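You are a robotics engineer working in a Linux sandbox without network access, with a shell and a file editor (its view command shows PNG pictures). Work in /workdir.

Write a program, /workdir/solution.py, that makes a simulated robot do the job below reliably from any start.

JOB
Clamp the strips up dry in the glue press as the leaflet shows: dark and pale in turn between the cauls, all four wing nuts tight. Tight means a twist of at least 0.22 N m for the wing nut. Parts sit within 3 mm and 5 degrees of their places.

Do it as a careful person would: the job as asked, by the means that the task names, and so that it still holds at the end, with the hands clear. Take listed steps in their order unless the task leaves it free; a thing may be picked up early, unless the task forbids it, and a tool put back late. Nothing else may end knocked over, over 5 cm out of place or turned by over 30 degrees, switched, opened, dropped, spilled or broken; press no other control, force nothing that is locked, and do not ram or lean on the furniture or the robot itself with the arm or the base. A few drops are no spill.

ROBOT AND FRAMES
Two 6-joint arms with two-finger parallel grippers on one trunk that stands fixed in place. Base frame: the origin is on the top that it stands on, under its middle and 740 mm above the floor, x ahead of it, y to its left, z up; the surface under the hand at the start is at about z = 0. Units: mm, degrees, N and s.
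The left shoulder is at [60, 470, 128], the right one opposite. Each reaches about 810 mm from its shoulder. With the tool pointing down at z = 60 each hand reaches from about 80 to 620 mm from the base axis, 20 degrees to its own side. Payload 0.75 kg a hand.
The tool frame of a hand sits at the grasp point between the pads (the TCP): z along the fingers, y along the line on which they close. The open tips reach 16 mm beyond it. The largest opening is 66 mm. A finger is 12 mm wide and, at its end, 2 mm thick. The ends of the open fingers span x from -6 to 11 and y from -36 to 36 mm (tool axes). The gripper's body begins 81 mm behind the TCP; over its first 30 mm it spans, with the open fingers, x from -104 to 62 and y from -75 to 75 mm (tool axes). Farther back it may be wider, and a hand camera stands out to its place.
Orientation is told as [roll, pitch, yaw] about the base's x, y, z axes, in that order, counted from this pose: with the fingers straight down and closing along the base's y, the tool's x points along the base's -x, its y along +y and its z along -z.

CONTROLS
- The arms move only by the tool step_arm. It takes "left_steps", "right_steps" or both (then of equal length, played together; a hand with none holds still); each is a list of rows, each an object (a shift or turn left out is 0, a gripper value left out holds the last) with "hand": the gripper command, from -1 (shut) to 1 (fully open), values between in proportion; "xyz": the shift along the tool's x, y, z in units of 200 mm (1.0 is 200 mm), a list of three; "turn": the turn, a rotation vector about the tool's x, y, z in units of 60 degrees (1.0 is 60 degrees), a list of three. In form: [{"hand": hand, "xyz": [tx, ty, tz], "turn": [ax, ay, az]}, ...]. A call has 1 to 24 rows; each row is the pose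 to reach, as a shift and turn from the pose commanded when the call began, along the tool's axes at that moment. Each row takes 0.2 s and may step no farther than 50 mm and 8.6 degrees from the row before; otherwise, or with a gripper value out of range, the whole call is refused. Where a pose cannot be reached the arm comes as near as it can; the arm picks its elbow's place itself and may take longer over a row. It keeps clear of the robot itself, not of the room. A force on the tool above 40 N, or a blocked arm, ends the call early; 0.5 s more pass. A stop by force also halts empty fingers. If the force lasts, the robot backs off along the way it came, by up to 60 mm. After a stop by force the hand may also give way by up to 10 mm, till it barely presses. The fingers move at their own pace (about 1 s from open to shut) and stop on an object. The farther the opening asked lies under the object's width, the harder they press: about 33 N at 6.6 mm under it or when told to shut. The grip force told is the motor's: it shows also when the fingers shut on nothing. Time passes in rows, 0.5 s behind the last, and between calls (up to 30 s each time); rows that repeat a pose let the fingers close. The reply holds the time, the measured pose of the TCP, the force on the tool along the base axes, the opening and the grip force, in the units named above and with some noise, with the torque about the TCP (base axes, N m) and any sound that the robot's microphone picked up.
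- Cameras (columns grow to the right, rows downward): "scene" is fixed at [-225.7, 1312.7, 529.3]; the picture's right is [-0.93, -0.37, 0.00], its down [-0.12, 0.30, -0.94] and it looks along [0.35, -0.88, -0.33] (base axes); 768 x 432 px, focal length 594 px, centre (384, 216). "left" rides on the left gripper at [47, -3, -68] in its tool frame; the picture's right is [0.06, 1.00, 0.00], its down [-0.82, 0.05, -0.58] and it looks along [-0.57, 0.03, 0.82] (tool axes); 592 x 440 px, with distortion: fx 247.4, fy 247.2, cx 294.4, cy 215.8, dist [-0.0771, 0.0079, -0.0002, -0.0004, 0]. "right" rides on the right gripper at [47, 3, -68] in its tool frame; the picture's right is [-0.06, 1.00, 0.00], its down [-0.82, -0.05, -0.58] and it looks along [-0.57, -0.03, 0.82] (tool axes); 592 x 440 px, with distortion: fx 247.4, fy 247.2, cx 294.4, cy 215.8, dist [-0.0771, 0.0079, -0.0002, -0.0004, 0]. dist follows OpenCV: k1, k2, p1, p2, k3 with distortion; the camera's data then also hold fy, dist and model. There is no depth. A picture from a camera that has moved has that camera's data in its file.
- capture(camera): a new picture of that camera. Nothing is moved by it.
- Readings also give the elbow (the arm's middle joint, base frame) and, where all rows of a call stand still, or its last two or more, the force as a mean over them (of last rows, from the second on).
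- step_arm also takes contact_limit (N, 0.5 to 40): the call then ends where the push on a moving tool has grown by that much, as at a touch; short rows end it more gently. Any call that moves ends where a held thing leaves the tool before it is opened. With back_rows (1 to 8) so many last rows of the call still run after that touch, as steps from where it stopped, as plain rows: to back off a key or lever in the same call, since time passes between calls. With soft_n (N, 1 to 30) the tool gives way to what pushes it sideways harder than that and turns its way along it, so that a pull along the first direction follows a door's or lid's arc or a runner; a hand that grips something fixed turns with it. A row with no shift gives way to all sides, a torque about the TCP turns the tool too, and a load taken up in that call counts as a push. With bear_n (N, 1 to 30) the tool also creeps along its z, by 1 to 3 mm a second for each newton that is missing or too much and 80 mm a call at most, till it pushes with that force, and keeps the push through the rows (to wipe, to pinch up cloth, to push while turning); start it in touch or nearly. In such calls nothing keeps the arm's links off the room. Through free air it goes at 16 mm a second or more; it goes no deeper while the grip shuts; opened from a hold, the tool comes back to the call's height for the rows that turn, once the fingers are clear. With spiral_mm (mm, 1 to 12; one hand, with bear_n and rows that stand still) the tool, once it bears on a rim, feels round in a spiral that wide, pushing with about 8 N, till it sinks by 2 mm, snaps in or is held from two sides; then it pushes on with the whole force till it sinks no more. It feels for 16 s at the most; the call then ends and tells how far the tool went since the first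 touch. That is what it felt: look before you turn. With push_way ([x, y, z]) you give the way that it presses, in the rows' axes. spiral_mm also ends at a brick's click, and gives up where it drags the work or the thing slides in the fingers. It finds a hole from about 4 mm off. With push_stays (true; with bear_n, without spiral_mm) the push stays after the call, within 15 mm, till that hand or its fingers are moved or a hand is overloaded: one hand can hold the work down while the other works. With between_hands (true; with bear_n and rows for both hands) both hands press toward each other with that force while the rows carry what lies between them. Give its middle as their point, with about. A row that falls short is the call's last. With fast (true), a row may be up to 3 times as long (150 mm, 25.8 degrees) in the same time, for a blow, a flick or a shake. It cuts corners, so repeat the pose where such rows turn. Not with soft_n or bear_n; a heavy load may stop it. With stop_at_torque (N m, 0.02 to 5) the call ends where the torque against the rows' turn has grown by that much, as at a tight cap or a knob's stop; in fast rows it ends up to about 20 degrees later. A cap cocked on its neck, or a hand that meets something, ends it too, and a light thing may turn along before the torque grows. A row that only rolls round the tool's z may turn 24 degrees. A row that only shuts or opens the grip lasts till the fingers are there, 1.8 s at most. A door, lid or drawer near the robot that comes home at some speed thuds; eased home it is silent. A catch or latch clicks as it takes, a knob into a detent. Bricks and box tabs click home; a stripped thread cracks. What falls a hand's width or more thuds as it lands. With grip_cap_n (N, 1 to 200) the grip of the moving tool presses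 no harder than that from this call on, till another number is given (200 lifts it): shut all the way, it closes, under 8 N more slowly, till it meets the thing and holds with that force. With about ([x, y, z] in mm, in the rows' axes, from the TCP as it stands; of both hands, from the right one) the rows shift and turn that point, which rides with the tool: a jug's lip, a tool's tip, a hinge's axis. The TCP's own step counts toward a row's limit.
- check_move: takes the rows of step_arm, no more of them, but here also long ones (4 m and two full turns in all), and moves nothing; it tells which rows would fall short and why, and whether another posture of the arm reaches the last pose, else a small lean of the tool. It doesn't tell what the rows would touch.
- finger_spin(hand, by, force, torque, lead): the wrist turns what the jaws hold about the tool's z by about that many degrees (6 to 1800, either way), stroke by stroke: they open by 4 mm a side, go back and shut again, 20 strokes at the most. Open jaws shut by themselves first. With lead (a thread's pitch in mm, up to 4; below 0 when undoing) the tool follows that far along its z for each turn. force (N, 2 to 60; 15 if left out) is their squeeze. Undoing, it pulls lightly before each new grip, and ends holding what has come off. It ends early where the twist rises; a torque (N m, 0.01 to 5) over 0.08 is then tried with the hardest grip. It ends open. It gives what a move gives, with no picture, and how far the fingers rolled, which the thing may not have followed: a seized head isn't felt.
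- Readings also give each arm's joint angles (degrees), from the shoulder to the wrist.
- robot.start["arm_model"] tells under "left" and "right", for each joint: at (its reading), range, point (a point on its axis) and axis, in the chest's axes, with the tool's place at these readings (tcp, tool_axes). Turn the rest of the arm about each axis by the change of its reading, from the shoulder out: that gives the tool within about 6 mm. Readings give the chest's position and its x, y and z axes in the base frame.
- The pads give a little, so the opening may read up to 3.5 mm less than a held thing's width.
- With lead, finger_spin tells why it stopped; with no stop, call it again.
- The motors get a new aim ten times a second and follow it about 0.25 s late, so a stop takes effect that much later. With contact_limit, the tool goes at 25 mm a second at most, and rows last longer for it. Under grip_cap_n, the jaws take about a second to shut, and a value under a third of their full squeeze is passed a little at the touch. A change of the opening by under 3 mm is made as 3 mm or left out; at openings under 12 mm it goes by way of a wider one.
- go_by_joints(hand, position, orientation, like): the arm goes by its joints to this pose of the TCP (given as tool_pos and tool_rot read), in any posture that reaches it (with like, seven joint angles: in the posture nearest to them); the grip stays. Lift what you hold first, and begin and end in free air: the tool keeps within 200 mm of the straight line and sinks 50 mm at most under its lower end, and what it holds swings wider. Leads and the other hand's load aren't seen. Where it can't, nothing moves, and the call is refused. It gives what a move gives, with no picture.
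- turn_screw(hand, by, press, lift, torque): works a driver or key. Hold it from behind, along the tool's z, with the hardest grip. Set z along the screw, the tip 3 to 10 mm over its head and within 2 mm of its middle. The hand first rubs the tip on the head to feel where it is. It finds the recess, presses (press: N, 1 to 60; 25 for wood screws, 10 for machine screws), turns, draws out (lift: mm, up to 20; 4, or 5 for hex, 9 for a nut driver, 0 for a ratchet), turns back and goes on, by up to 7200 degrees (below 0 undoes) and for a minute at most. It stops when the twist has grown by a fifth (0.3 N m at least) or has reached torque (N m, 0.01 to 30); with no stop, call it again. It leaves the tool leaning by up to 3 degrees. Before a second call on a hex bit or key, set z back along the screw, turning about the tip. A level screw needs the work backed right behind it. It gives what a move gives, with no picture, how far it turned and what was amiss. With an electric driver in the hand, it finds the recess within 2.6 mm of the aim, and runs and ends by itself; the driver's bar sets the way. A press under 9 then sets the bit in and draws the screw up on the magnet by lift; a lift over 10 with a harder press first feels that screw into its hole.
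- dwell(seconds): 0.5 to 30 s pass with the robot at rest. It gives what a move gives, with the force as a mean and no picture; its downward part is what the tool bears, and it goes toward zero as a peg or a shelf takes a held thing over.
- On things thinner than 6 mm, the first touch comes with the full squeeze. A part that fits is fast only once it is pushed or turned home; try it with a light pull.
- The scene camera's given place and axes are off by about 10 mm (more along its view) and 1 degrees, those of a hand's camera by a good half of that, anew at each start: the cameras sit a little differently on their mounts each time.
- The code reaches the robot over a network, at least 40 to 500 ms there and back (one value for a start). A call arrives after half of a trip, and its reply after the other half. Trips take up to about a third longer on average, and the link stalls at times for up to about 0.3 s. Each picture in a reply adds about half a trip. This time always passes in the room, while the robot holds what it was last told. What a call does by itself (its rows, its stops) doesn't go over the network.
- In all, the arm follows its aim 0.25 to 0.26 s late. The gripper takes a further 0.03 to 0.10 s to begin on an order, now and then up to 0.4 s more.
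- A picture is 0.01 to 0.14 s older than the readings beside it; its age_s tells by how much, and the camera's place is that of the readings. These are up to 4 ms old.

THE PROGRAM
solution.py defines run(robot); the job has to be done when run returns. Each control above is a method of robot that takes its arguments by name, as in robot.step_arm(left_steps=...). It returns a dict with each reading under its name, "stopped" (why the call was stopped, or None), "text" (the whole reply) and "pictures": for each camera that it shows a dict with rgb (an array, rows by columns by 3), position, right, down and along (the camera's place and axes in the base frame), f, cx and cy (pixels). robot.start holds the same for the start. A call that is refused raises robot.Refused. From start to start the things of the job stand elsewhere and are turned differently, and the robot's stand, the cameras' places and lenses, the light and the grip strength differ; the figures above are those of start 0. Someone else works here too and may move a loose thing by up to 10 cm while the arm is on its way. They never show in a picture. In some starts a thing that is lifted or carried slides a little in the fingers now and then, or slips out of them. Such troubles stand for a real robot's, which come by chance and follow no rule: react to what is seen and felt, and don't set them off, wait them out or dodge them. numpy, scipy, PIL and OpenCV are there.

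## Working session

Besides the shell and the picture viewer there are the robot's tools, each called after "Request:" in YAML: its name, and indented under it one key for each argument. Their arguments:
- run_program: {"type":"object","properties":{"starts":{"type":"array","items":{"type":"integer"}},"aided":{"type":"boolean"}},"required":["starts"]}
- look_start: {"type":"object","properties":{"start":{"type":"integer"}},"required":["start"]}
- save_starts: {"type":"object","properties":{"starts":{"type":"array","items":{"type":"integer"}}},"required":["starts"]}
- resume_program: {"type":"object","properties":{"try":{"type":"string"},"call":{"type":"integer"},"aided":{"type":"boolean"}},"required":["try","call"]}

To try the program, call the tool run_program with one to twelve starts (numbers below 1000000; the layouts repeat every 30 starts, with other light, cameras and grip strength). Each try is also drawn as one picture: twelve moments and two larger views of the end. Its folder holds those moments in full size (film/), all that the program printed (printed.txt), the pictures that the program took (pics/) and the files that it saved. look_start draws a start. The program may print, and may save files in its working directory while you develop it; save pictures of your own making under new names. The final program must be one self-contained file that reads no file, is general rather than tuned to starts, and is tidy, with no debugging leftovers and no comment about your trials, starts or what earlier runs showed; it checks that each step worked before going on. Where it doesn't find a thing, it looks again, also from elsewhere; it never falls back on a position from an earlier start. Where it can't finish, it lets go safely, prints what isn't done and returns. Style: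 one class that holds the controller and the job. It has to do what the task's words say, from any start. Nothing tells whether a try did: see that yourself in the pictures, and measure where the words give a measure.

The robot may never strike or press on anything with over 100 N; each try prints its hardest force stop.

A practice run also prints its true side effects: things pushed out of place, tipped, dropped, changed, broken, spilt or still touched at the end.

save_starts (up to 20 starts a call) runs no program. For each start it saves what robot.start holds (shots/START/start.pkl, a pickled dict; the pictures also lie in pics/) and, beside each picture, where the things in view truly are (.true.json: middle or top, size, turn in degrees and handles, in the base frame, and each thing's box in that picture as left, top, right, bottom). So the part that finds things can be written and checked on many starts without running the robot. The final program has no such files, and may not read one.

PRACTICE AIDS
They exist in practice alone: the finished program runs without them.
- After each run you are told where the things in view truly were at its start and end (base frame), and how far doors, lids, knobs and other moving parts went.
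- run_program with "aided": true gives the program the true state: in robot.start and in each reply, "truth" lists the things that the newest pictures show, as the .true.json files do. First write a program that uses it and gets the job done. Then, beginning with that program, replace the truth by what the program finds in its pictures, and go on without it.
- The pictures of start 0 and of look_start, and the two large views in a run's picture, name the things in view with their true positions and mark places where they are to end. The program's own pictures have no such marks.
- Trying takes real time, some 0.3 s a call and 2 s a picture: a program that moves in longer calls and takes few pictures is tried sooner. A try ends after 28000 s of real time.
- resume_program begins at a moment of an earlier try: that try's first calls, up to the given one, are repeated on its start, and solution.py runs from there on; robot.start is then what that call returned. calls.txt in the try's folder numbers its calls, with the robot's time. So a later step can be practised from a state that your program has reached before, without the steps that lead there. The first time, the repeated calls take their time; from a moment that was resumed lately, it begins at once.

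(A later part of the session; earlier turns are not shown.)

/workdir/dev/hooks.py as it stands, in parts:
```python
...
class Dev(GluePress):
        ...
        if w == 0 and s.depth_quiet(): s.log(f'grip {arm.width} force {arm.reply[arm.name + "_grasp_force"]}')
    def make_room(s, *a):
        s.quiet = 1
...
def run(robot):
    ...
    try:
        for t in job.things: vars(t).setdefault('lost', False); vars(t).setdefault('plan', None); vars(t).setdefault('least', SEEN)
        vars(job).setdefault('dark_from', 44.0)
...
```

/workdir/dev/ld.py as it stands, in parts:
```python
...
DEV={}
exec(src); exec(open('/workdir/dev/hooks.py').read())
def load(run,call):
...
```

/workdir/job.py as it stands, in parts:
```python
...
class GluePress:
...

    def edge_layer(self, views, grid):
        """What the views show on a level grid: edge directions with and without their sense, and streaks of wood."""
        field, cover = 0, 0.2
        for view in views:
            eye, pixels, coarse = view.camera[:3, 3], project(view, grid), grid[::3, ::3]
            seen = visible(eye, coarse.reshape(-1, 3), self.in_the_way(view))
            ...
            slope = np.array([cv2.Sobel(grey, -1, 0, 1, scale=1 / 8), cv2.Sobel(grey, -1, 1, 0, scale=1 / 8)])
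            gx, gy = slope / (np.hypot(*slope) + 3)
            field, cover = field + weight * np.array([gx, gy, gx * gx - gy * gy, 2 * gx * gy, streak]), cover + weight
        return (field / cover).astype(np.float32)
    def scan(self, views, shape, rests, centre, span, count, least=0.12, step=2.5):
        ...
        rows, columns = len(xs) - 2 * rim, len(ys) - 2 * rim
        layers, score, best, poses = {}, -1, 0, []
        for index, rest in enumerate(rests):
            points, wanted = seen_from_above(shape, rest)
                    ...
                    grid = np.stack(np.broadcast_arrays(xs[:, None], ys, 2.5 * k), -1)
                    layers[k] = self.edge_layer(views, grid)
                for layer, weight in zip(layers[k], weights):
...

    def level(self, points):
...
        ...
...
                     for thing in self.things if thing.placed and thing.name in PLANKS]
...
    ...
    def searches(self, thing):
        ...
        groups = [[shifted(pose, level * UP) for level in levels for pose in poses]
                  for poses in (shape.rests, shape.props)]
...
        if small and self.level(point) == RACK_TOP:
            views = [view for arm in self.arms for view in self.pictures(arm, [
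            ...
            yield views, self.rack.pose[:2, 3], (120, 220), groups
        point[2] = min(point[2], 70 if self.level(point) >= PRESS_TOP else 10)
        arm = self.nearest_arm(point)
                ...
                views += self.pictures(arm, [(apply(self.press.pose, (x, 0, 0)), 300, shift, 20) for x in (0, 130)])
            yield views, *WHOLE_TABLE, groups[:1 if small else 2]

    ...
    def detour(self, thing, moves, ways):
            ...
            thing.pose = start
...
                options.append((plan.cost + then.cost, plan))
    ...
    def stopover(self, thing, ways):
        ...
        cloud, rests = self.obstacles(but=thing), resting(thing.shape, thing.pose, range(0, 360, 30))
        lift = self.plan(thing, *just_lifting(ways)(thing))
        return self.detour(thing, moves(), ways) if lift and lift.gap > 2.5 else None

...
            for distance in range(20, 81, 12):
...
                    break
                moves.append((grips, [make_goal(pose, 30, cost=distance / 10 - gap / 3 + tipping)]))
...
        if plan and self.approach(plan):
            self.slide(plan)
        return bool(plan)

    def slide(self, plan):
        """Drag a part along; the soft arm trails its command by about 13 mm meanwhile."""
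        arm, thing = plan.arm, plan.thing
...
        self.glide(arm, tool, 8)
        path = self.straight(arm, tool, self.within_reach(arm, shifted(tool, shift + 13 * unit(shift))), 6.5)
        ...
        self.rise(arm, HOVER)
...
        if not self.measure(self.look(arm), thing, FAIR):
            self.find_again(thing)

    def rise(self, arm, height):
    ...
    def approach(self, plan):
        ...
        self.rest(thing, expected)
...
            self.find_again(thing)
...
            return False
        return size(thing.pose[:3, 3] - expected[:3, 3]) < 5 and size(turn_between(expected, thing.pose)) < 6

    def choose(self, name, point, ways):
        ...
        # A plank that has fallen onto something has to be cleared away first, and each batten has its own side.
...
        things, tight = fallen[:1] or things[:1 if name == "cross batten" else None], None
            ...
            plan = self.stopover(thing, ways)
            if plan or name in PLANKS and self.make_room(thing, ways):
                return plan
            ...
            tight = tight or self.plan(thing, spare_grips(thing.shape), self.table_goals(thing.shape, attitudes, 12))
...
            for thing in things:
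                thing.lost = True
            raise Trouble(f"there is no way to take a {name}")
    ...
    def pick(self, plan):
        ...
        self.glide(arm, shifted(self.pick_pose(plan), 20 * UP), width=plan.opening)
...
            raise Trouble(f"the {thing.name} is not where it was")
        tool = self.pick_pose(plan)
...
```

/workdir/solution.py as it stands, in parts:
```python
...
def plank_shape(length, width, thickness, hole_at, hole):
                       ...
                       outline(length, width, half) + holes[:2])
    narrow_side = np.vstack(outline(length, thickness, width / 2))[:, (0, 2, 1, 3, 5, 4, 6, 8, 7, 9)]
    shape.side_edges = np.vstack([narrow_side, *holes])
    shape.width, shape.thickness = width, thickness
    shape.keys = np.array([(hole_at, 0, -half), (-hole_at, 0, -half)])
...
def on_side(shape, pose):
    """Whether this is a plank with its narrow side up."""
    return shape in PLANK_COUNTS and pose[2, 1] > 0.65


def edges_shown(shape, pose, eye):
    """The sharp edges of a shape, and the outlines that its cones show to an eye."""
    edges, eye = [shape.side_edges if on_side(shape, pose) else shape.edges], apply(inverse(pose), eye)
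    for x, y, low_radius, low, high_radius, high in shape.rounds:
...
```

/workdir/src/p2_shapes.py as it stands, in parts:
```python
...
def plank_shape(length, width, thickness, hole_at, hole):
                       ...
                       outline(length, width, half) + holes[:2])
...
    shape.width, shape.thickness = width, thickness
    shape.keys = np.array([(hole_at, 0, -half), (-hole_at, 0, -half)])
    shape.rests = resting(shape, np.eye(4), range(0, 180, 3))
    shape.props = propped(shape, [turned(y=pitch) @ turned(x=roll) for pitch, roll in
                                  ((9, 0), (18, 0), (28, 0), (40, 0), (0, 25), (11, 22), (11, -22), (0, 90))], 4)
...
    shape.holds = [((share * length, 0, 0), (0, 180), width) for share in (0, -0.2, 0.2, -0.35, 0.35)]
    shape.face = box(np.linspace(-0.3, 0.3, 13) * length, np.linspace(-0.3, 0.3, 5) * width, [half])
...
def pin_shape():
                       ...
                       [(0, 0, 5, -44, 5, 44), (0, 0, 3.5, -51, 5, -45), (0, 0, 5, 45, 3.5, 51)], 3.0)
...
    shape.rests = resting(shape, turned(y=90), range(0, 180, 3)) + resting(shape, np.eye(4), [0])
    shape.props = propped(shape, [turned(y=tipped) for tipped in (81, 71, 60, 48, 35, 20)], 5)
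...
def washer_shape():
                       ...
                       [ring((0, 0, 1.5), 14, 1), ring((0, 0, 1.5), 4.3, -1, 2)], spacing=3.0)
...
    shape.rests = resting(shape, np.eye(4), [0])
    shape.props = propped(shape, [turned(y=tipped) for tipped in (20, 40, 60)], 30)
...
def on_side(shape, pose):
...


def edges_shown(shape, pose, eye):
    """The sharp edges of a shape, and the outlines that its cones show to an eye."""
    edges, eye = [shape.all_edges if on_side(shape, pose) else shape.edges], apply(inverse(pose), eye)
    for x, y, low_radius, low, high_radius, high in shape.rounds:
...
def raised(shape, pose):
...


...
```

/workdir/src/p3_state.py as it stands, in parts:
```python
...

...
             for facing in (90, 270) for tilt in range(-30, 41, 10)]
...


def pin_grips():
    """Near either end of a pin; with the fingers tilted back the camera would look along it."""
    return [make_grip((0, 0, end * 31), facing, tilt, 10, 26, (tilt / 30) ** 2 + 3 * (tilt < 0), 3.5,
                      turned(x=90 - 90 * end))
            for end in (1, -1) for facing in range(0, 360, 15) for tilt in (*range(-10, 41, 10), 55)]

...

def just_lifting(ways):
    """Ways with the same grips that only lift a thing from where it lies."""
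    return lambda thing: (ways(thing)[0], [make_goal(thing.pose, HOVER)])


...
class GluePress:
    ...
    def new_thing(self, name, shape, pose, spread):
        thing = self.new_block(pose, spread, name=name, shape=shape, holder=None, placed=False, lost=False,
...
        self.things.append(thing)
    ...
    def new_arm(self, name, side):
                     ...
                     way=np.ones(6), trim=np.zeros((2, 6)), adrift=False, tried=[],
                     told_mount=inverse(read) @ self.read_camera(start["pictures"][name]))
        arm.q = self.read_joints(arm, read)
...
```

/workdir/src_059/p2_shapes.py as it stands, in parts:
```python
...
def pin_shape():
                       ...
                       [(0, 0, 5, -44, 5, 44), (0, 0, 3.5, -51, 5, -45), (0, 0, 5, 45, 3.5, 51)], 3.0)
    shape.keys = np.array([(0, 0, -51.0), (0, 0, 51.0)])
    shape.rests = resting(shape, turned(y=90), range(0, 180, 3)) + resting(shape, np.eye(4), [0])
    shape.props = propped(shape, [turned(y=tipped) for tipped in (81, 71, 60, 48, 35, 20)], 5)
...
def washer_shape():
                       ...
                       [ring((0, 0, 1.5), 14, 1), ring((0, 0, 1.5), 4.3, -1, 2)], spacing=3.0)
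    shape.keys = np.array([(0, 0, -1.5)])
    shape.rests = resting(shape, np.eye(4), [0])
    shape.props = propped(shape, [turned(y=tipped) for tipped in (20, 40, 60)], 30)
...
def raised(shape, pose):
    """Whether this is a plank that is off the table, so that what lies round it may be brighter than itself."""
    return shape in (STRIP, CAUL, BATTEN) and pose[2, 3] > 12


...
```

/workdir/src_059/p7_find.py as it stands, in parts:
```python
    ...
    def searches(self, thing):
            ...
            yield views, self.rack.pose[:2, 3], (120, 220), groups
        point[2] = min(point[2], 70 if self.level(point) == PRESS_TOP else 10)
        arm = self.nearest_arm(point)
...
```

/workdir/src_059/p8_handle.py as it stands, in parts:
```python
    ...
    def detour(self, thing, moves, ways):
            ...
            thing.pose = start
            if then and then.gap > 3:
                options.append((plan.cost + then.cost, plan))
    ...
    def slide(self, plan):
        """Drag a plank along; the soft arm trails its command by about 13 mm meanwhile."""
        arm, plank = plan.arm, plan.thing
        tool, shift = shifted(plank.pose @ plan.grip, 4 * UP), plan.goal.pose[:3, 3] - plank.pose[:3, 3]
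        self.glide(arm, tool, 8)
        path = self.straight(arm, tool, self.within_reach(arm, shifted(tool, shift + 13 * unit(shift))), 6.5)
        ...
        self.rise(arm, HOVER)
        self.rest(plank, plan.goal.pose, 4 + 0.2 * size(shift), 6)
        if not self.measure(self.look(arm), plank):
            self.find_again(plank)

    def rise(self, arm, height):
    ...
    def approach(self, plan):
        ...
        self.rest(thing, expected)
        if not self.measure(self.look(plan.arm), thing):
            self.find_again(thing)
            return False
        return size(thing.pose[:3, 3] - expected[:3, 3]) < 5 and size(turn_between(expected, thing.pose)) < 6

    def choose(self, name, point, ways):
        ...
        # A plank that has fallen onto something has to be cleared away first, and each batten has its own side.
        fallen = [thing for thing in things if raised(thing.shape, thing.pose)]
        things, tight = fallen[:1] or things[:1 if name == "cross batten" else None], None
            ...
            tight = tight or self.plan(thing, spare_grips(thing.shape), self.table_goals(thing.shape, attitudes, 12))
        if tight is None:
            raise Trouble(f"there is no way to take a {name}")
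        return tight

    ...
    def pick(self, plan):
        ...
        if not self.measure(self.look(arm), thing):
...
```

```bash
cd /workdir/dev; cat > e1.py <<'EOF'
exec(open('ed.py').read())
# planks in steep poses
rep('''    narrow_side = np.vstack(outline(length, thickness, width / 2))[:, (0, 2, 1, 3, 5, 4, 6, 8, 7, 9)]
    shape.side_edges = np.vstack([narrow_side, *holes])
''','''    shape.all_edges = np.vstack(outline(length, width, half) + outline(length, width, -half) + holes + [
        line((x, y, -half), (x, y, half), weight=2) for x, y, _ in shape.corners[::2]])
''')
rep('''[shape.side_edges if on_side(shape, pose) else shape.edges]''','''[shape.all_edges if on_side(shape, pose) else shape.edges]''')
rep('''    shape.props = propped(shape, [turned(y=pitch) @ turned(x=roll) for pitch, roll in
                                  ((9, 0), (18, 0), (28, 0), (40, 0), (0, 25), (11, 22), (11, -22), (0, 90))], 4)
''','''    shape.props = propped(shape, [turned(y=pitch) @ turned(x=roll) for pitch, roll in
                                  ((9, 0), (18, 0), (28, 0), (40, 0), (0, 25), (11, 22), (11, -22), (0, 90))], 4)
    shape.steep = propped(shape, [turned(y=pitch) @ turned(x=roll) for pitch in (0, 11, 22, 34)
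                                  for roll in (-22, 22, 45, 68, 90, 112, 135)], 4)
''')
rep('''    """Whether this is a plank with its narrow side up."""
    return shape in PLANK_COUNTS and pose[2, 1] > 0.65
''','''    """Whether this is a plank that has a narrow side uppermost."""
    return shape in PLANK_COUNTS and pose[2, 1] > 0.8 * abs(pose[2, 2])
''')
rep('''    """Whether this is a plank that is off the table, so that what lies round it may be brighter than itself."""
    return shape in PLANK_COUNTS and pose[2, 3] > 12
''','''    """Whether this is a plank off the table or a washer that leans, so that it may be darker than its surroundings."""
    return pose[2, 3] > 12 if shape in PLANK_COUNTS else shape is WASHER and lean(pose) > 15
''')
rep('''        fallen = [thing for thing in things if raised(thing.shape, thing.pose)]''',
    '''        fallen = [thing for thing in things if name in PLANKS and raised(thing.shape, thing.pose)]''')
rep('''                  for poses in (shape.rests, shape.props)]
''','''                  for poses in (shape.rests, shape.props)]
        groups += [] if small else [[shifted(pose, level * UP) for level in (0, 14, PRESS_TOP) for pose in shape.steep]]
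''')
rep('''groups[:1 if small else 2]''','''groups[:1 if small else 2]''')
# hard to see
rep('''placed=False, lost=False,
                               plan=None)''','''placed=False, lost=False,
                               plan=None, least=SEEN)''')
rep('''        if not self.measure(self.look(plan.arm), thing):
            self.find_again(thing)
            return False
        return size''','''        if not self.measure(self.look(plan.arm), thing, thing.least):
            plan.arm.tried.append(plan.arm.q)
            self.find_again(thing)
            # If it has not moved, it is just hard to see from above.
            thing.least = thing.least - 0.12 if size(thing.pose[:3, 3] - expected[:3, 3]) < 3 else SEEN
            return False
        return size''')
rep('''        if not self.measure(self.look(arm), thing):
            thing.lost = True
            raise Trouble(f"the {thing.name} is not where it was")''','''        if not self.measure(self.look(arm), thing, thing.least):
            thing.lost, thing.least = True, thing.least - 0.06
            raise Trouble(f"the {thing.name} is not where it was")''')
# level with planks
func('level','''
    def level(self, points, but=None):
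        """Height of the highest flat surface under some points."""
        surfaces = [(self.press.pose, (62, 125), PRESS_TOP), (self.rack.pose, (50, 160), RACK_TOP)]
        surfaces += [(thing.pose, thing.shape.corners[-1, :2], thing.pose[2, 3] + thing.shape.thickness / 2)
                     for thing in self.things if thing.placed and thing.name in PLANKS and thing is not but]
        return max((top for pose, half, top in surfaces
                    if (np.abs(apply(inverse(pose), points)[..., :2]) < half).all(-1).any()), default=0.0)
''')
rep('''    def level(self, points, but=None):''','''    def level(self, points):''')
rep(''' and thing.name in PLANKS and thing is not but]''',''' and thing.name in PLANKS]''')
rep('''70 if self.level(point) == PRESS_TOP else 10)''','''70 if self.level(point) >= PRESS_TOP else 10)''')
# sliding small parts
func('touch_grips','''
def touch_grips(shape, pose, way):
    """The fingertips on top of a part, spread along it or shut, to slide it this way without tipping it."""
    ends = apply(pose, shape.keys)
    top = frame(pose[:3, 3] + (shape.thickness / 2 + FINGERTIP - PINCH[2]) * UP, (0, 0, heading(ends[0] - ends[-1])))
    about, back = inverse(pose) @ top, -6 * (way @ top[:3, 1]) * (shape in PLANK_COUNTS)
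    spread = min(40, 1.2 * shape.radius)
    return ([make_grip(apply(about, (0, back, 0)), facing, tilt, 0, spread, (tilt / 25) ** 2, 0, about)
             for facing in (90, 270) for tilt in range(-30, 41, 10)]
            + [make_grip(apply(about, (along * spread, back, 1)), facing, tilt, 0, 4,
                         3 + (tilt / 25) ** 2 + 4 * abs(along), 0, about)
               for facing in range(0, 360, 30) for tilt in (-30, 0, 20, 40) for along in (0, -0.6, 0.6)])
''')
func('make_room','''
    def make_room(self, thing, ways):
        """Slide a part, with the fingertips on its top, to where it can be taken; tell whether there is a way."""
        shape, start, moves = thing.shape, thing.pose, []
        cloud = self.obstacles(but=thing)
        cloud = cloud[cloud[:, 2] > self.level(start[:3, 3]) + 1.5]
        least = min(self.free_around(cloud, shape, start), 8) - 1
        for way in (turned(z=heading(start[:, 2 * (shape is PIN)]) + angle)[:3, 0] for angle in range(0, 360, 20)):
            grips = touch_grips(shape, start, way)
            tipping = (3 * (way @ start[:3, 1]) * shape.thickness / shape.width) ** 2 if shape in PLANK_COUNTS else 0
            for distance in range(20, 81, 12):
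                pose = shifted(start, distance * way)
                gap = self.free_around(cloud, shape, pose)
                if gap < least or self.level(pose[:3, 3]) != self.level(start[:3, 3]):
                    break
                moves.append((grips, [make_goal(pose, 30, cost=distance / 10 - gap / 3 + tipping)]))
        plan = self.detour(thing, sorted(moves, key=lambda move: move[1][0].cost), just_lifting(ways))
        if plan and self.approach(plan):
            self.slide(plan)
        return bool(plan)
''')
rep('''        """Drag a plank along; the soft''','''        """Drag a part along; the soft''')
rep('''        arm, plank = plan.arm, plan.thing
        tool, shift = shifted(plank.pose @ plan.grip, 4 * UP), plan.goal.pose[:3, 3] - plank.pose[:3, 3]
''','''        arm, thing = plan.arm, plan.thing
        tool, shift = shifted(thing.pose @ plan.grip, 4 * UP), plan.goal.pose[:3, 3] - thing.pose[:3, 3]
''')
rep('''        self.rest(plank, plan.goal.pose, 4 + 0.2 * size(shift), 6)
        if not self.measure(self.look(arm), plank):
            self.find_again(plank)
''','''        self.rest(thing, plan.goal.pose, 4 + 0.2 * size(shift), 6)
        if not self.measure(self.look(arm), thing, FAIR):
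            self.find_again(thing)
''')
rep('''            if then and then.gap > 3:''','''            if then and (then.gap > 3 or thing.shape in SMALL_PARTS):''')
rep('''        if tight is None:
            for thing in things:
''','''        if tight is None and not any(thing.shape in (PIN, WASHER) and self.make_room(thing, ways) for thing in things):
            for thing in things:
''')
rep('''    shape.keys = np.array([(0, 0, -51.0), (0, 0, 51.0)])
''','''    shape.keys, shape.thickness = np.array([(0, 0, -51.0), (0, 0, 51.0)]), 10
''')
rep('''    shape.keys = np.array([(0, 0, -1.5)])
''','''    shape.keys, shape.thickness = np.array([(0, 0, -1.5)]), 3
''')
rep('''    return [make_grip((0, 0, end * 31), facing, tilt, 10, 26, (tilt / 30) ** 2 + 3 * (tilt < 0), 3.5,
                      turned(x=90 - 90 * end))
            for end in (1, -1) for facing in range(0, 360, 15) for tilt in (*range(-10, 41, 10), 55)]''',
'''    return [make_grip((0, 0, end * 31), facing, tilt, 10, 26, (tilt / 30) ** 2 + 3 * (tilt < 0), 3.5,
                      turned(x=90 - 90 * end))
            for end in (1, -1) for facing in range(0, 360, 15) for tilt in (*range(-10, 41, 10), 55)]''')
s=open('hooks.py').read()
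s=s.replace("vars(t).setdefault('plan', None)","vars(t).setdefault('plan', None); vars(t).setdefault('least', SEEN)")
open('hooks.py','w').write(s)
EOF
python3 e1.py; python3 build.py; python3 lint.py
cat > t1.py <<'EOF'
exec(open('ld.py').read())
def ls(run,name):
    st=Up(open(f'/workdir/runs/{run}/{name}.pkl','rb')).load();s=GluePress.__new__(GluePress);vars(s).update(st)
    for t in s.things: vars(t).setdefault('least',SEEN)
    return s
if __name__=='__main__':
  for run,name,nm in (('062_start45','state_17_797','washer'),('062_start47','state_02_202','guide pin')):
    s=ls(run,name)
    for t in s.things: t.lost=False
    t=[x for x in s.named(nm) if not x.placed][0];print(t.pose[:3,3],lean(t.pose), s.level(t.pose[:3,3]))
    if nm=='washer':
        goals=[make_goal(s.press.pose@frame((42,-64,129.5))@sp,35) for sp in yawed(180,15)];ways=lambda t:(washer_grips(),goals)
    else:
        goals=[make_goal(s.press.pose@frame((0,-88,57.5))@turned(x=e)@turned(z=sp),44) for e in (0,180) for sp in range(0,360,15)];ways=lambda t:(pin_grips(),goals)
    s.approach=lambda p:True
    def slide(p): print('slide',p.goal.pose[:3,3]-p.thing.pose[:3,3],'open',p.opening,'gap',p.gap,lean(p.thing.pose@p.grip)); p.thing.pose=p.goal.pose
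    s.slide=slide
    for k in range(3):
        t0=time.time()
        try: p=s.choose(nm,t.pose[:3,3],ways)
        except Trouble as e: print(e,time.time()-t0);break
        print('plan',p and (p.cost,p.gap,p.opening,p.goal.final,(t.pose@p.grip)[:3,3],heading((t.pose@p.grip)[:,1]),lean(t.pose@p.grip)),time.time()-t0)
        if p:break
EOF
python3 t1.py
```

```text
unused def run
2045 lines
[ 218.53 -110.5   130.34] 1.1990633488026607 128.0
plan (np.float64(3.4612519371514385), np.float64(2.5740063631306755), 38, True, array([ 220.95, -108.81,  146.18]), 119.995392812973, 5.137691532445221) 10.586644411087036
[430.63 -95.1    4.  ] 89.50197623424067 0.0
there is no way to take a guide pin 8.091581583023071
```

```bash
cd /workdir/dev; cat > t2.py <<'EOF'
__name__='x';exec(open('t1.py').read())
s=ls('062_start47','state_02_202')
for t in s.things: t.lost=False
t=[x for x in s.named('guide pin') if not x.placed][0]
print([(x.name,x.pose[:2,3].round(),round(heading(x.pose[:,0]))) for x in s.things if x.name in('rack','cross batten')], heading(t.pose[:,2]))
cloud=s.obstacles(but=t);c2=cloud[cloud[:,2]>1.5]
print('free',s.free_around(c2,PIN,t.pose))
for sg in(1,-1):
    way=sg*t.pose[:3,2]
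    print([round(s.free_around(c2,PIN,shifted(t.pose,d*way)),1) for d in range(20,130,12)])
G=touch_grips(PIN,t.pose,way)
r=sorted([(round(s.room(cloud,t.pose@g.tool,g.opening),1),g.opening,round(lean(t.pose@g.tool)),(t.pose@g.tool)[:3,3].round().tolist()) for g in G])[::-1];print(r[:8])
for d in (0,-20,-44,-68,-92,-116):
    p0=t.pose;t.pose=shifted(p0,(0,d,0))
    a=s.plan(t,pin_grips(),[make_goal(t.pose,45)]);b=s.plan(t,spare_grips(PIN),[make_goal(t.pose,45)]);print(d,a and a.gap,b and b.gap);t.pose=p0
EOF
python3 t2.py
```

```text
[('rack', array([494., -49.]), 0), ('cross batten', array([409.,  14.]), 93), ('cross batten', array([ 407., -122.]), 85)] 88.100397435395
free 0.2896681054210326
[np.float64(0.3), np.float64(0.3), np.float64(0.3), np.float64(0.3), np.float64(0.3), np.float64(1.3), np.float64(1.3), np.float64(2.0), np.float64(2.8), np.float64(3.1)]
[np.float64(0.6), np.float64(1.4), np.float64(2.0), np.float64(2.9), np.float64(3.4), np.float64(4.2), np.float64(4.7), np.float64(5.1), np.float64(6.3), np.float64(6.5)]
[(np.float64(1.9), 4, 0, [434.0, -119.0, 26.0]), (np.float64(1.5), 4, 20, [430.0, -119.0, 26.0]), (np.float64(1.2), 4, 20, [430.0, -119.0, 26.0]), (np.float64(1.2), 4, 0, [433.0, -121.0, 26.0]), (np.float64(1.2), 4, 0, [430.0, -115.0, 26.0]), (np.float64(1.2), 4, 0, [430.0, -123.0, 26.0]), (np.float64(1.1), 4, 20, [430.0, -119.0, 26.0]), (np.float64(1.1), 4, 20, [430.0, -119.0, 26.0])]
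0 None None
-20 None None
-44 None None
-68 None 2.675427495904289
-92 None 3.9359413445497324
-116 None 4.79176810206336
```

```bash
cd /workdir/dev; cat > e1.py <<'EOF'
exec(open('ed.py').read())
rep('''def just_lifting(ways):
    """Ways with the same grips that only lift a thing from where it lies."""
    return lambda thing: (ways(thing)[0], [make_goal(thing.pose, HOVER)])
''','''def just_lifting(grips):
    """Ways that only lift a thing from where it lies."""
    return lambda thing: (grips, [make_goal(thing.pose, HOVER)])
''')
rep('''self.plan(thing, *just_lifting(ways)(thing))''','''self.plan(thing, *just_lifting(ways(thing)[0])(thing))''')
rep('''    def make_room(self, thing, ways):
        """Slide a part, with the fingertips on its top, to where it can be taken; tell whether there is a way."""''',
'''    def make_room(self, thing, grips):
        """Slide a part, with the fingertips on its top, to where a grip can take it; tell whether there is a way."""''')
rep('''            grips = touch_grips(shape, start, way)
''','''            touches = touch_grips(shape, start, way)
''')
rep('''moves.append((grips, [make_goal(pose, 30''','''moves.append((touches, [make_goal(pose, 30''')
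rep('''move[1][0].cost), just_lifting(ways))''','''move[1][0].cost), just_lifting(grips))''')
rep('''name in PLANKS and self.make_room(thing, ways):''','''name in PLANKS and self.make_room(thing, plank_grips(thing.shape)):''')
rep('''        if tight is None and not any(thing.shape in (PIN, WASHER) and self.make_room(thing, ways) for thing in things):
            for thing in things:
                thing.lost = True
            raise Trouble(f"there is no way to take a {name}")
        return tight
''','''        if tight or any(thing.shape in (PIN, WASHER) and self.make_room(thing, spare_grips(thing.shape))
                        for thing in things):
            return tight
        for thing in things:
            thing.lost = True
        raise Trouble(f"there is no way to take a {name}")
''')
EOF
python3 e1.py; python3 build.py; python3 lint.py; python3 t1.py
cat > t3.py <<'EOF'
__name__='x';exec(open('t1.py').read())
import json
class Fake:
    def __init__(f,run):
        f.files=sorted((x for x in glob.glob(f'/workdir/runs/{run}/pics/*.png') if not os.path.basename(x).startswith('000')),key=lambda x:int(os.path.basename(x).split('_')[0]))
        f.calls=[int(l.split()[0]) for l in open(f'/workdir/runs/{run}/calls.txt') if 'capture' in l]
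        assert len(f.files)==len(f.calls),(len(f.files),len(f.calls))
    def capture(f,camera):
        p=json.load(open(f.file[:-4]+'.json'));p['rgb']=cv2.imread(f.file)[...,::-1];return {'pictures':{camera:p}}
def views(s,run,calls):
    s.robot=Fake(run);V=[]
    for c in calls:
        s.robot.file=s.robot.files[s.robot.calls.index(c)];arm=s.arms['right' in s.robot.file];arm.width=66;V.append(s.look(arm))
    return V
EOF
cat > t4.py <<'EOF'
exec(open('t3.py').read())
s=ls('062_start40','state_06_259');t=[x for x in s.things if x.holder][0];t.pose=s.where(t);t.holder=None;t.lost=True
V=views(s,'062_start40',[264,266,268])
s.pictures=lambda arm,shots:V
vs,*area=next(s.searches(t));t0=time.time()
for g in area[2]:
    for p in s.scan(V,STRIP,g,area[0],area[1],14,0.1,2.5)[:14]:
        if size(p[:3,3]-(356,38,64))<45:
            n,f=s.identify(V,stand_in(STRIP),p,LOOSE,0.3);print(len(g),p[:3,3].round(),'->',n,'%.2f'%f.match,f.count,f.pose[:3,3].round(),f.pose[2,:3], s.can_lie(t,f.pose));best=f if 'best' not in dir() or f.match>best.match else best
    print(time.time()-t0)
show([draw(s,v,stand_in(STRIP),best.pose,3) for v in V])
t.lost=False;s.rest(t,best.pose)
p=s.plan(t,*s.plank_ways(t,[]));print(p and (p.cost,p.gap,p.arm.name))
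EOF
python3 t4.py
```

```text
unused def run
2046 lines
[ 218.53 -110.5   130.34] 1.1990633488026607 128.0
plan (np.float64(3.4612519371514385), np.float64(2.5740063631306755), 38, True, array([ 220.95, -108.81,  146.18]), 119.995392812973, 5.137691532445221) 12.601549863815308
[430.63 -95.1    4.  ] 89.50197623424067 0.0
slide [ -2.25 -67.96   0.  ] open 4 gap 1.920088485462914 8.537736462515939e-07
plan None 17.59857177734375
plan (np.float64(4.143428321509201), np.float64(2.8305503054649215), 21, False, array([ 423.19, -191.28,   20.58]), 177.91827422994785, 21.079639696787286) 4.492429494857788
1.4063658714294434
6480 [340.  25.  65.] -> dark strip 0.31 395 [340.  26.  63.] [-0.34 -0.05  0.94] True
20.44460105895996
7560 [337.  23.  47.] -> dark strip 0.58 394 [334.  21.  42.] [-0.01  0.55  0.83] True
7560 [325.  28.  65.] -> None 0.29 398 [325.  28.  61.] [-0.35 -0.28  0.89] True
7560 [337.  43.  47.] -> dark strip 0.30 592 [337.  43.  46.] [ 0.    0.74 -0.68] True
46.289551973342896
None
```

```bash
cd /workdir/dev; cat > t4.py <<'EOF'
exec(open('t3.py').read())
s=ls('062_start40','state_06_259');t=[x for x in s.things if x.holder][0];t.pose=s.where(t);t.holder=None;t.lost=True
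V=views(s,'062_start40',[264,266,268]);R=[]
for pitch in (11,22,34):
  for roll in (68,90,112):
    p=frame((358,41,64),(0,0,-29))@turned(y=pitch)@turned(x=roll)
    f=s.confirm(V,stand_in(STRIP),p,(4,4,5,7,7,4));R.append(f);print(pitch,roll,'%.2f'%f.match,f.count,f.pose[:3,3].round(),f.pose[2,:3],heading(f.pose[:,0]))
best=max(R,key=lambda f:f.match);pickle.dump(best.pose,open('/tmp/true40.pkl','wb'))
print(apply(best.pose,STRIP.corners)[:,2].min(), s.colour(V,t,best.pose))
show([draw(s,v,stand_in(STRIP),best.pose,3) for v in V])
t.lost=False;s.rest(t,best.pose)
p=s.plan(t,*s.plank_ways(t,[]));print(p and (p.cost,p.gap,p.arm.name))
EOF
python3 t4.py
```

```text
11 68 0.61 583 [358.  40.  65.] [-0.42  0.89  0.17] -28.446652146552992
11 90 0.61 583 [358.  40.  65.] [-0.42  0.89  0.17] -28.451125938282892
11 112 0.27 623 [360.  44.  70.] [-0.33  0.87 -0.36] -26.658074146894442
22 68 0.61 577 [358.  40.  65.] [-0.42  0.89  0.17] -28.393222171772628
22 90 0.61 578 [358.  40.  65.] [-0.42  0.89  0.17] -28.414394897282175
22 112 0.30 564 [363.  47.  63.] [-0.41  0.89 -0.2 ] -28.51119760047109
34 68 0.49 562 [358.  40.  64.] [-0.42  0.89  0.17] -28.473885858085264
34 90 0.61 578 [358.  40.  65.] [-0.42  0.89  0.17] -28.438856415436256
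34 112 0.19 595 [354.  41.  67.] [-0.5   0.73 -0.46] -13.46953350508024
0.15672874409224846 [68. 53. 41.]
(np.float64(1.3867614048188655), np.float64(11.262808566388305), 'left')
```

View /workdir/v/m.png

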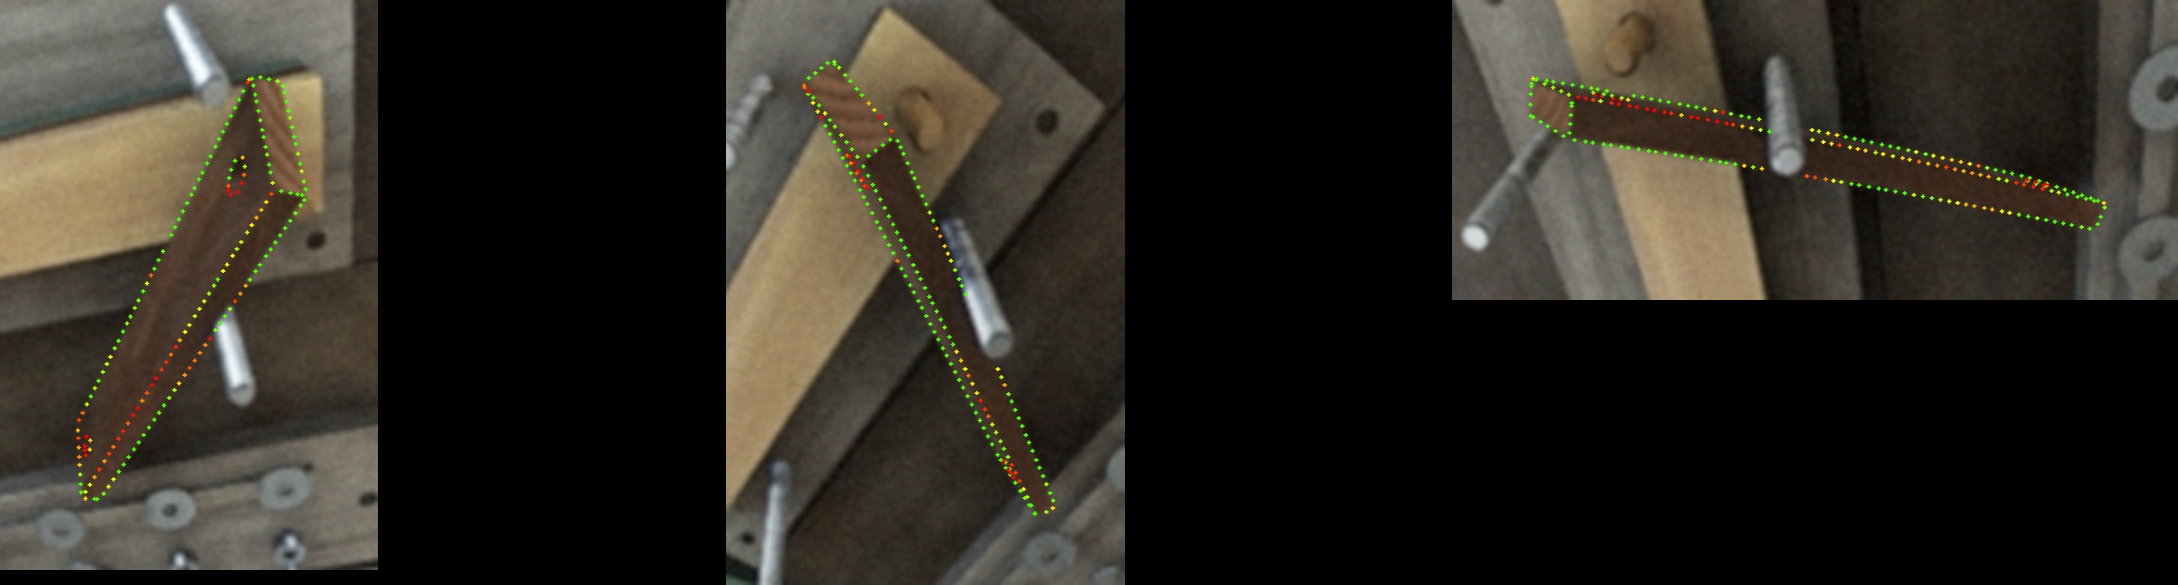

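```bash
cd /workdir/dev; cat > e1.py <<'EOF'
exec(open('ed.py').read())
rep('''    def edge_layer(self, views, grid):
        """What the views show on a level grid: edge directions with and without their sense, and streaks of wood."""
        field, cover = 0, 0.2
        for view in views:
''','''    def unexplained(self, view):
        """A mask of a view that is 0 along the edges of known things."""
        mask = np.ones(view.rgb.shape[:2], np.float32)
        for thing in self.things:
            if not thing.lost:
                for pixel in self.marks(view, thing, self.where(thing), np.zeros(3)).pixels:
                    cv2.circle(mask, (round(pixel[0]), round(pixel[1])), 3, 0, -1)
        return cv2.GaussianBlur(mask, (0, 0), 1.0)

    def edge_layer(self, views, masks, grid):
        """What the views show on a level grid: edge directions with and without their sense, and streaks of wood."""
        field, cover = 0, 0.2
        for view, mask in zip(views, masks):
''')
rep('''            gx, gy = slope / (np.hypot(*slope) + 3)
''','''            gx, gy = slope / (np.hypot(*slope) + 3) * sample(mask, pixels)
''')
rep('''        layers, score, best, poses = {}, -1, 0, []
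''','''        masks, layers, score, best, poses = [self.unexplained(view) for view in views], {}, -1, 0, []
''')
rep('''self.edge_layer(views, grid)''','''self.edge_layer(views, masks, grid)''')
EOF
python3 e1.py; cat > t4.py <<'EOF'
exec(open('t3.py').read())
s=ls('062_start40','state_06_259');t=[x for x in s.things if x.holder][0];t.pose=s.where(t);t.holder=None;t.lost=True
V=views(s,'062_start40',[264,266,268]);T=pickle.load(open('/tmp/true40.pkl','rb'))
s.pictures=lambda arm,shots:V
vs,*area=next(s.searches(t));t0=time.time()
for mode in (1,0):
  if not mode: s.unexplained=lambda v:np.ones(v.rgb.shape[:2],np.float32)
  for g in area[2][2:]:
    for k,p in enumerate(s.scan(V,STRIP,g,area[0],area[1],60,0.05,2.5)):
        if size(p[:3,3]-T[:3,3])<25:
            n,f=s.identify(V,stand_in(STRIP),p,LOOSE,0.3);print(mode,k,p[:3,3].round(),p[2,:3],round(heading(p[:,0])),'->',n,'%.2f'%f.match,f.count,f.pose[:3,3].round(),f.pose[2,:3])
    print(time.time()-t0)
EOF
python3 t4.py
```

```text
24.40150737762451
0 59 [370.  30.  47.] [-0.19  0.37  0.91] 112 -> None 0.19 404 [370.  31.  47.] [-0.22  0.4   0.89]
50.73014259338379
```

```bash
cd /workdir/dev; cat > t4.py <<'EOF'
exec(open('t3.py').read())
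s=ls('062_start40','state_06_259');t=[x for x in s.things if x.holder][0];t.pose=s.where(t);t.holder=None;t.lost=True
V=views(s,'062_start40',[264,266,268]);T=pickle.load(open('/tmp/true40.pkl','rb'))
s.pictures=lambda arm,shots:V
vs,*area=next(s.searches(t));print(area[0],area[1])
M=[s.unexplained(v) for v in V]
xs=np.arange(100,550,2.5);ys=np.arange(-200,260,2.5);L={}
def score(p):
    P,W=seen_from_above(STRIP,p);tot=0
    for x,w in zip(P,W):
        k=round(x[2]/2.5)
        if k not in L:L[k]=s.edge_layer(V,M,np.stack(np.broadcast_arrays(xs[:,None],ys,2.5*k),-1))
        tot+=L[k][:,round((x[0]-100)/2.5),round((x[1]+200)/2.5)]@w
    return tot
print('true',score(T))
for p in s.scan(V,STRIP,area[2][2],area[0],area[1],60,0.05,2.5)[::6]: print(p[:3,3].round(),p[2,:3],round(heading(p[:,0])),'%.2f'%score(p))
ims=[(v.rgb[...,::-1]*m[...,None]).astype(np.uint8) for v,m in zip(V,M)]
for k in (12,28,40):
    l=L[k];ims.append(cv2.resize(np.dstack([np.clip(np.hypot(l[2],l[3])*400,0,255)]*3).astype(np.uint8),None,fx=2.4,fy=2.4))
show(ims,3)
EOF
python3 t4.py
```

```text
[309.73  17.86  70.  ] (130, 130)
true 0.10023459072830943
[305.   0.  65.] [-0.37 -0.35  0.86] -72 0.12
[392. 143.  79.] [-0.37 -0.35  0.86] -4 0.12
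[437.  58.  47.] [-0.19  0.37  0.91] -108 0.12
[212.  45.  27.] [ 0.   -0.37  0.93] 116 0.11
[255.  40.  50.] [ 0.    0.93 -0.37] -88 0.11
[245. -17.  47.] [-0.19 -0.37  0.91] 76 0.08
[257. -32.  47.] [-0.19  0.37  0.91] -112 0.11
[207.  28.  61.] [-0.19 -0.37  0.91] 72 0.11
[345. 133.  79.] [-0.37 -0.35  0.86] 180 0.09
[352.  25.  27.] [0.   0.37 0.93] 96 0.09
```

View /workdir/v/m.png

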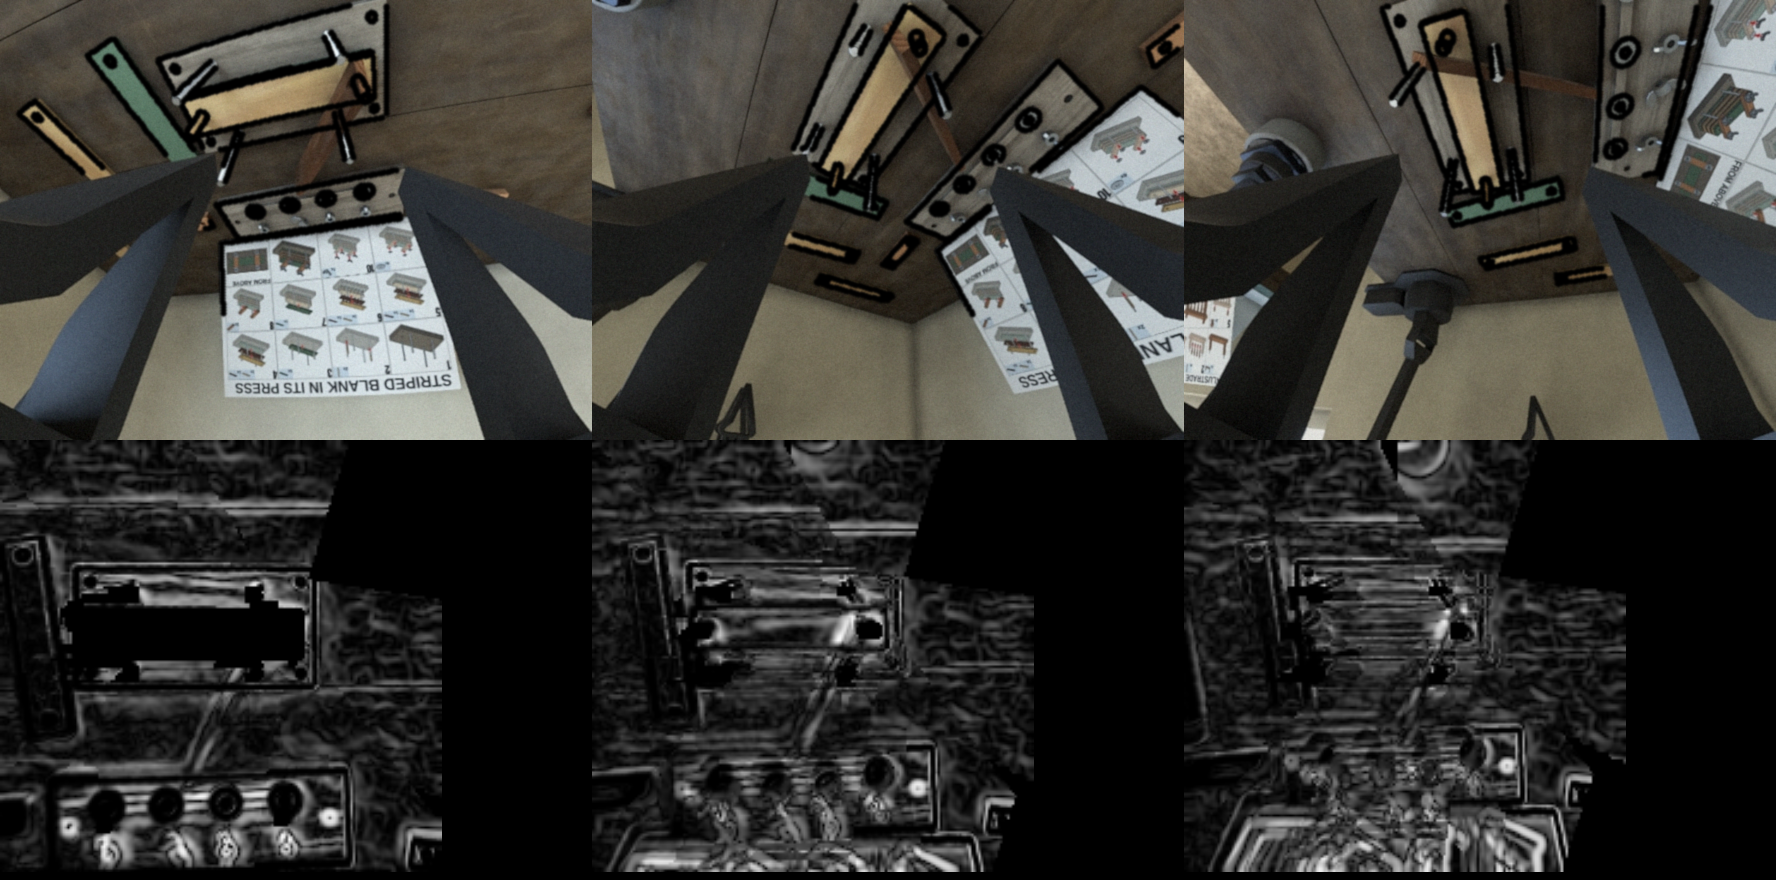

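```bash
cd /workdir/dev; cat > t4.py <<'EOF'
exec(open('t3.py').read())
s=ls('062_start40','state_06_259');t=[x for x in s.things if x.holder][0];t.pose=s.where(t);t.holder=None;t.lost=True
V=views(s,'062_start40',[264,266,268]);T=pickle.load(open('/tmp/true40.pkl','rb'))
s.pictures=lambda arm,shots:V
vs,*area=next(s.searches(t))
def mk(gg,gc,soft,usemask):
  def edge_layer(views, masks, grid):
        field, cover = 0, 0.2
        for view,mask in zip(views,masks):
            eye, pixels, coarse = view.camera[:3, 3], project(view, grid), grid[::3, ::3]
            seen = visible(eye, coarse.reshape(-1, 3), s.in_the_way(view))
            seen = cv2.resize(seen.reshape(coarse.shape[:2]).astype(np.uint8), grid.shape[1::-1])
            seen = cv2.erode(seen * in_picture(view, pixels), np.ones((5, 5)))
            weight = seen * ((eye[2] - grid[..., 2]) / np.linalg.norm(grid - eye, axis=2)) ** 2
            rgb = cv2.GaussianBlur(sample(view.rgb.astype(np.float32), pixels), (0, 0), 1.0)
            grey=rgb.mean(2);ch=np.dstack([gg*grey,gc*(rgb[...,0]-rgb[...,1])])
            gx,gy=cv2.Sobel(ch,-1,0,1,scale=1/8),cv2.Sobel(ch,-1,1,0,scale=1/8)
            n=np.sqrt((gx*gx+gy*gy).sum(2,keepdims=True))+soft
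            m=sample(mask,pixels)[...,None] if usemask else 1
            gx,gy=gx/n*m,gy/n*m
            field, cover = field + weight * np.array([gx[...,0], gy[...,0], (gx * gx - gy * gy).sum(2), (2 * gx * gy).sum(2), 0*grey]), cover + weight
        return (field / cover).astype(np.float32)
  return edge_layer
M=[s.unexplained(v) for v in V]
xs=np.arange(100,550,2.5);ys=np.arange(-200,260,2.5)
def score(p):
    P,W=seen_from_above(STRIP,p);tot=0
    for x,w in zip(P,W):
        k=round(x[2]/2.5)
        if k not in L:L[k]=s.edge_layer(V,M,np.stack(np.broadcast_arrays(xs[:,None],ys,2.5*k),-1))
        tot+=L[k][:,round((x[0]-100)/2.5),round((x[1]+200)/2.5)]@w
    return tot
G=[p for p in area[2][2] if on_side(STRIP,p)][:1800]
for a in ((1,0,3,0),(1,0,3,1),(1,3,3,1),(1,5,3,1),(.3,5,3,1),(.3,5,3,0)):
    s.edge_layer=mk(*a);L={}
    P=s.scan(V,STRIP,G,area[0],area[1],40,0.03,2.5)
    print(a,'true %.2f'%score(T),'top %.2f 14th %.2f'%(score(P[0]),score(P[13])),[(k,p[:3,3].round().tolist(),round(heading(p[:,0])),'%.2f'%score(p)) for k,p in enumerate(P) if size(p[:3,3]-T[:3,3])<22])
EOF
python3 t4.py
```

```text
(1, 0, 3, 0) true 0.11 top 0.17 14th 0.15 []
(1, 0, 3, 1) true 0.10 top 0.11 14th 0.08 []
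(1, 3, 3, 1) true 0.17 top 0.13 14th 0.09 [(1, [347.0, 45.0, 77.0], -32, '0.13'), (3, [365.0, 35.0, 60.0], -32, '0.11'), (20, [372.0, 48.0, 60.0], -28, '0.09'), (25, [377.0, 30.0, 60.0], -28, '0.09')]
(1, 5, 3, 1) true 0.19 top 0.15 14th 0.10 [(0, [350.0, 45.0, 77.0], -32, '0.15'), (3, [370.0, 33.0, 60.0], -28, '0.12')]
(0.3, 5, 3, 1) true 0.17 top 0.14 14th 0.11 [(0, [350.0, 45.0, 77.0], -32, '0.14'), (2, [362.0, 40.0, 60.0], -28, '0.12'), (3, [375.0, 30.0, 60.0], -28, '0.11')]
(0.3, 5, 3, 0) true 0.22 top 0.18 14th 0.13 [(0, [355.0, 43.0, 77.0], -32, '0.18'), (8, [370.0, 38.0, 77.0], -32, '0.15')]
```

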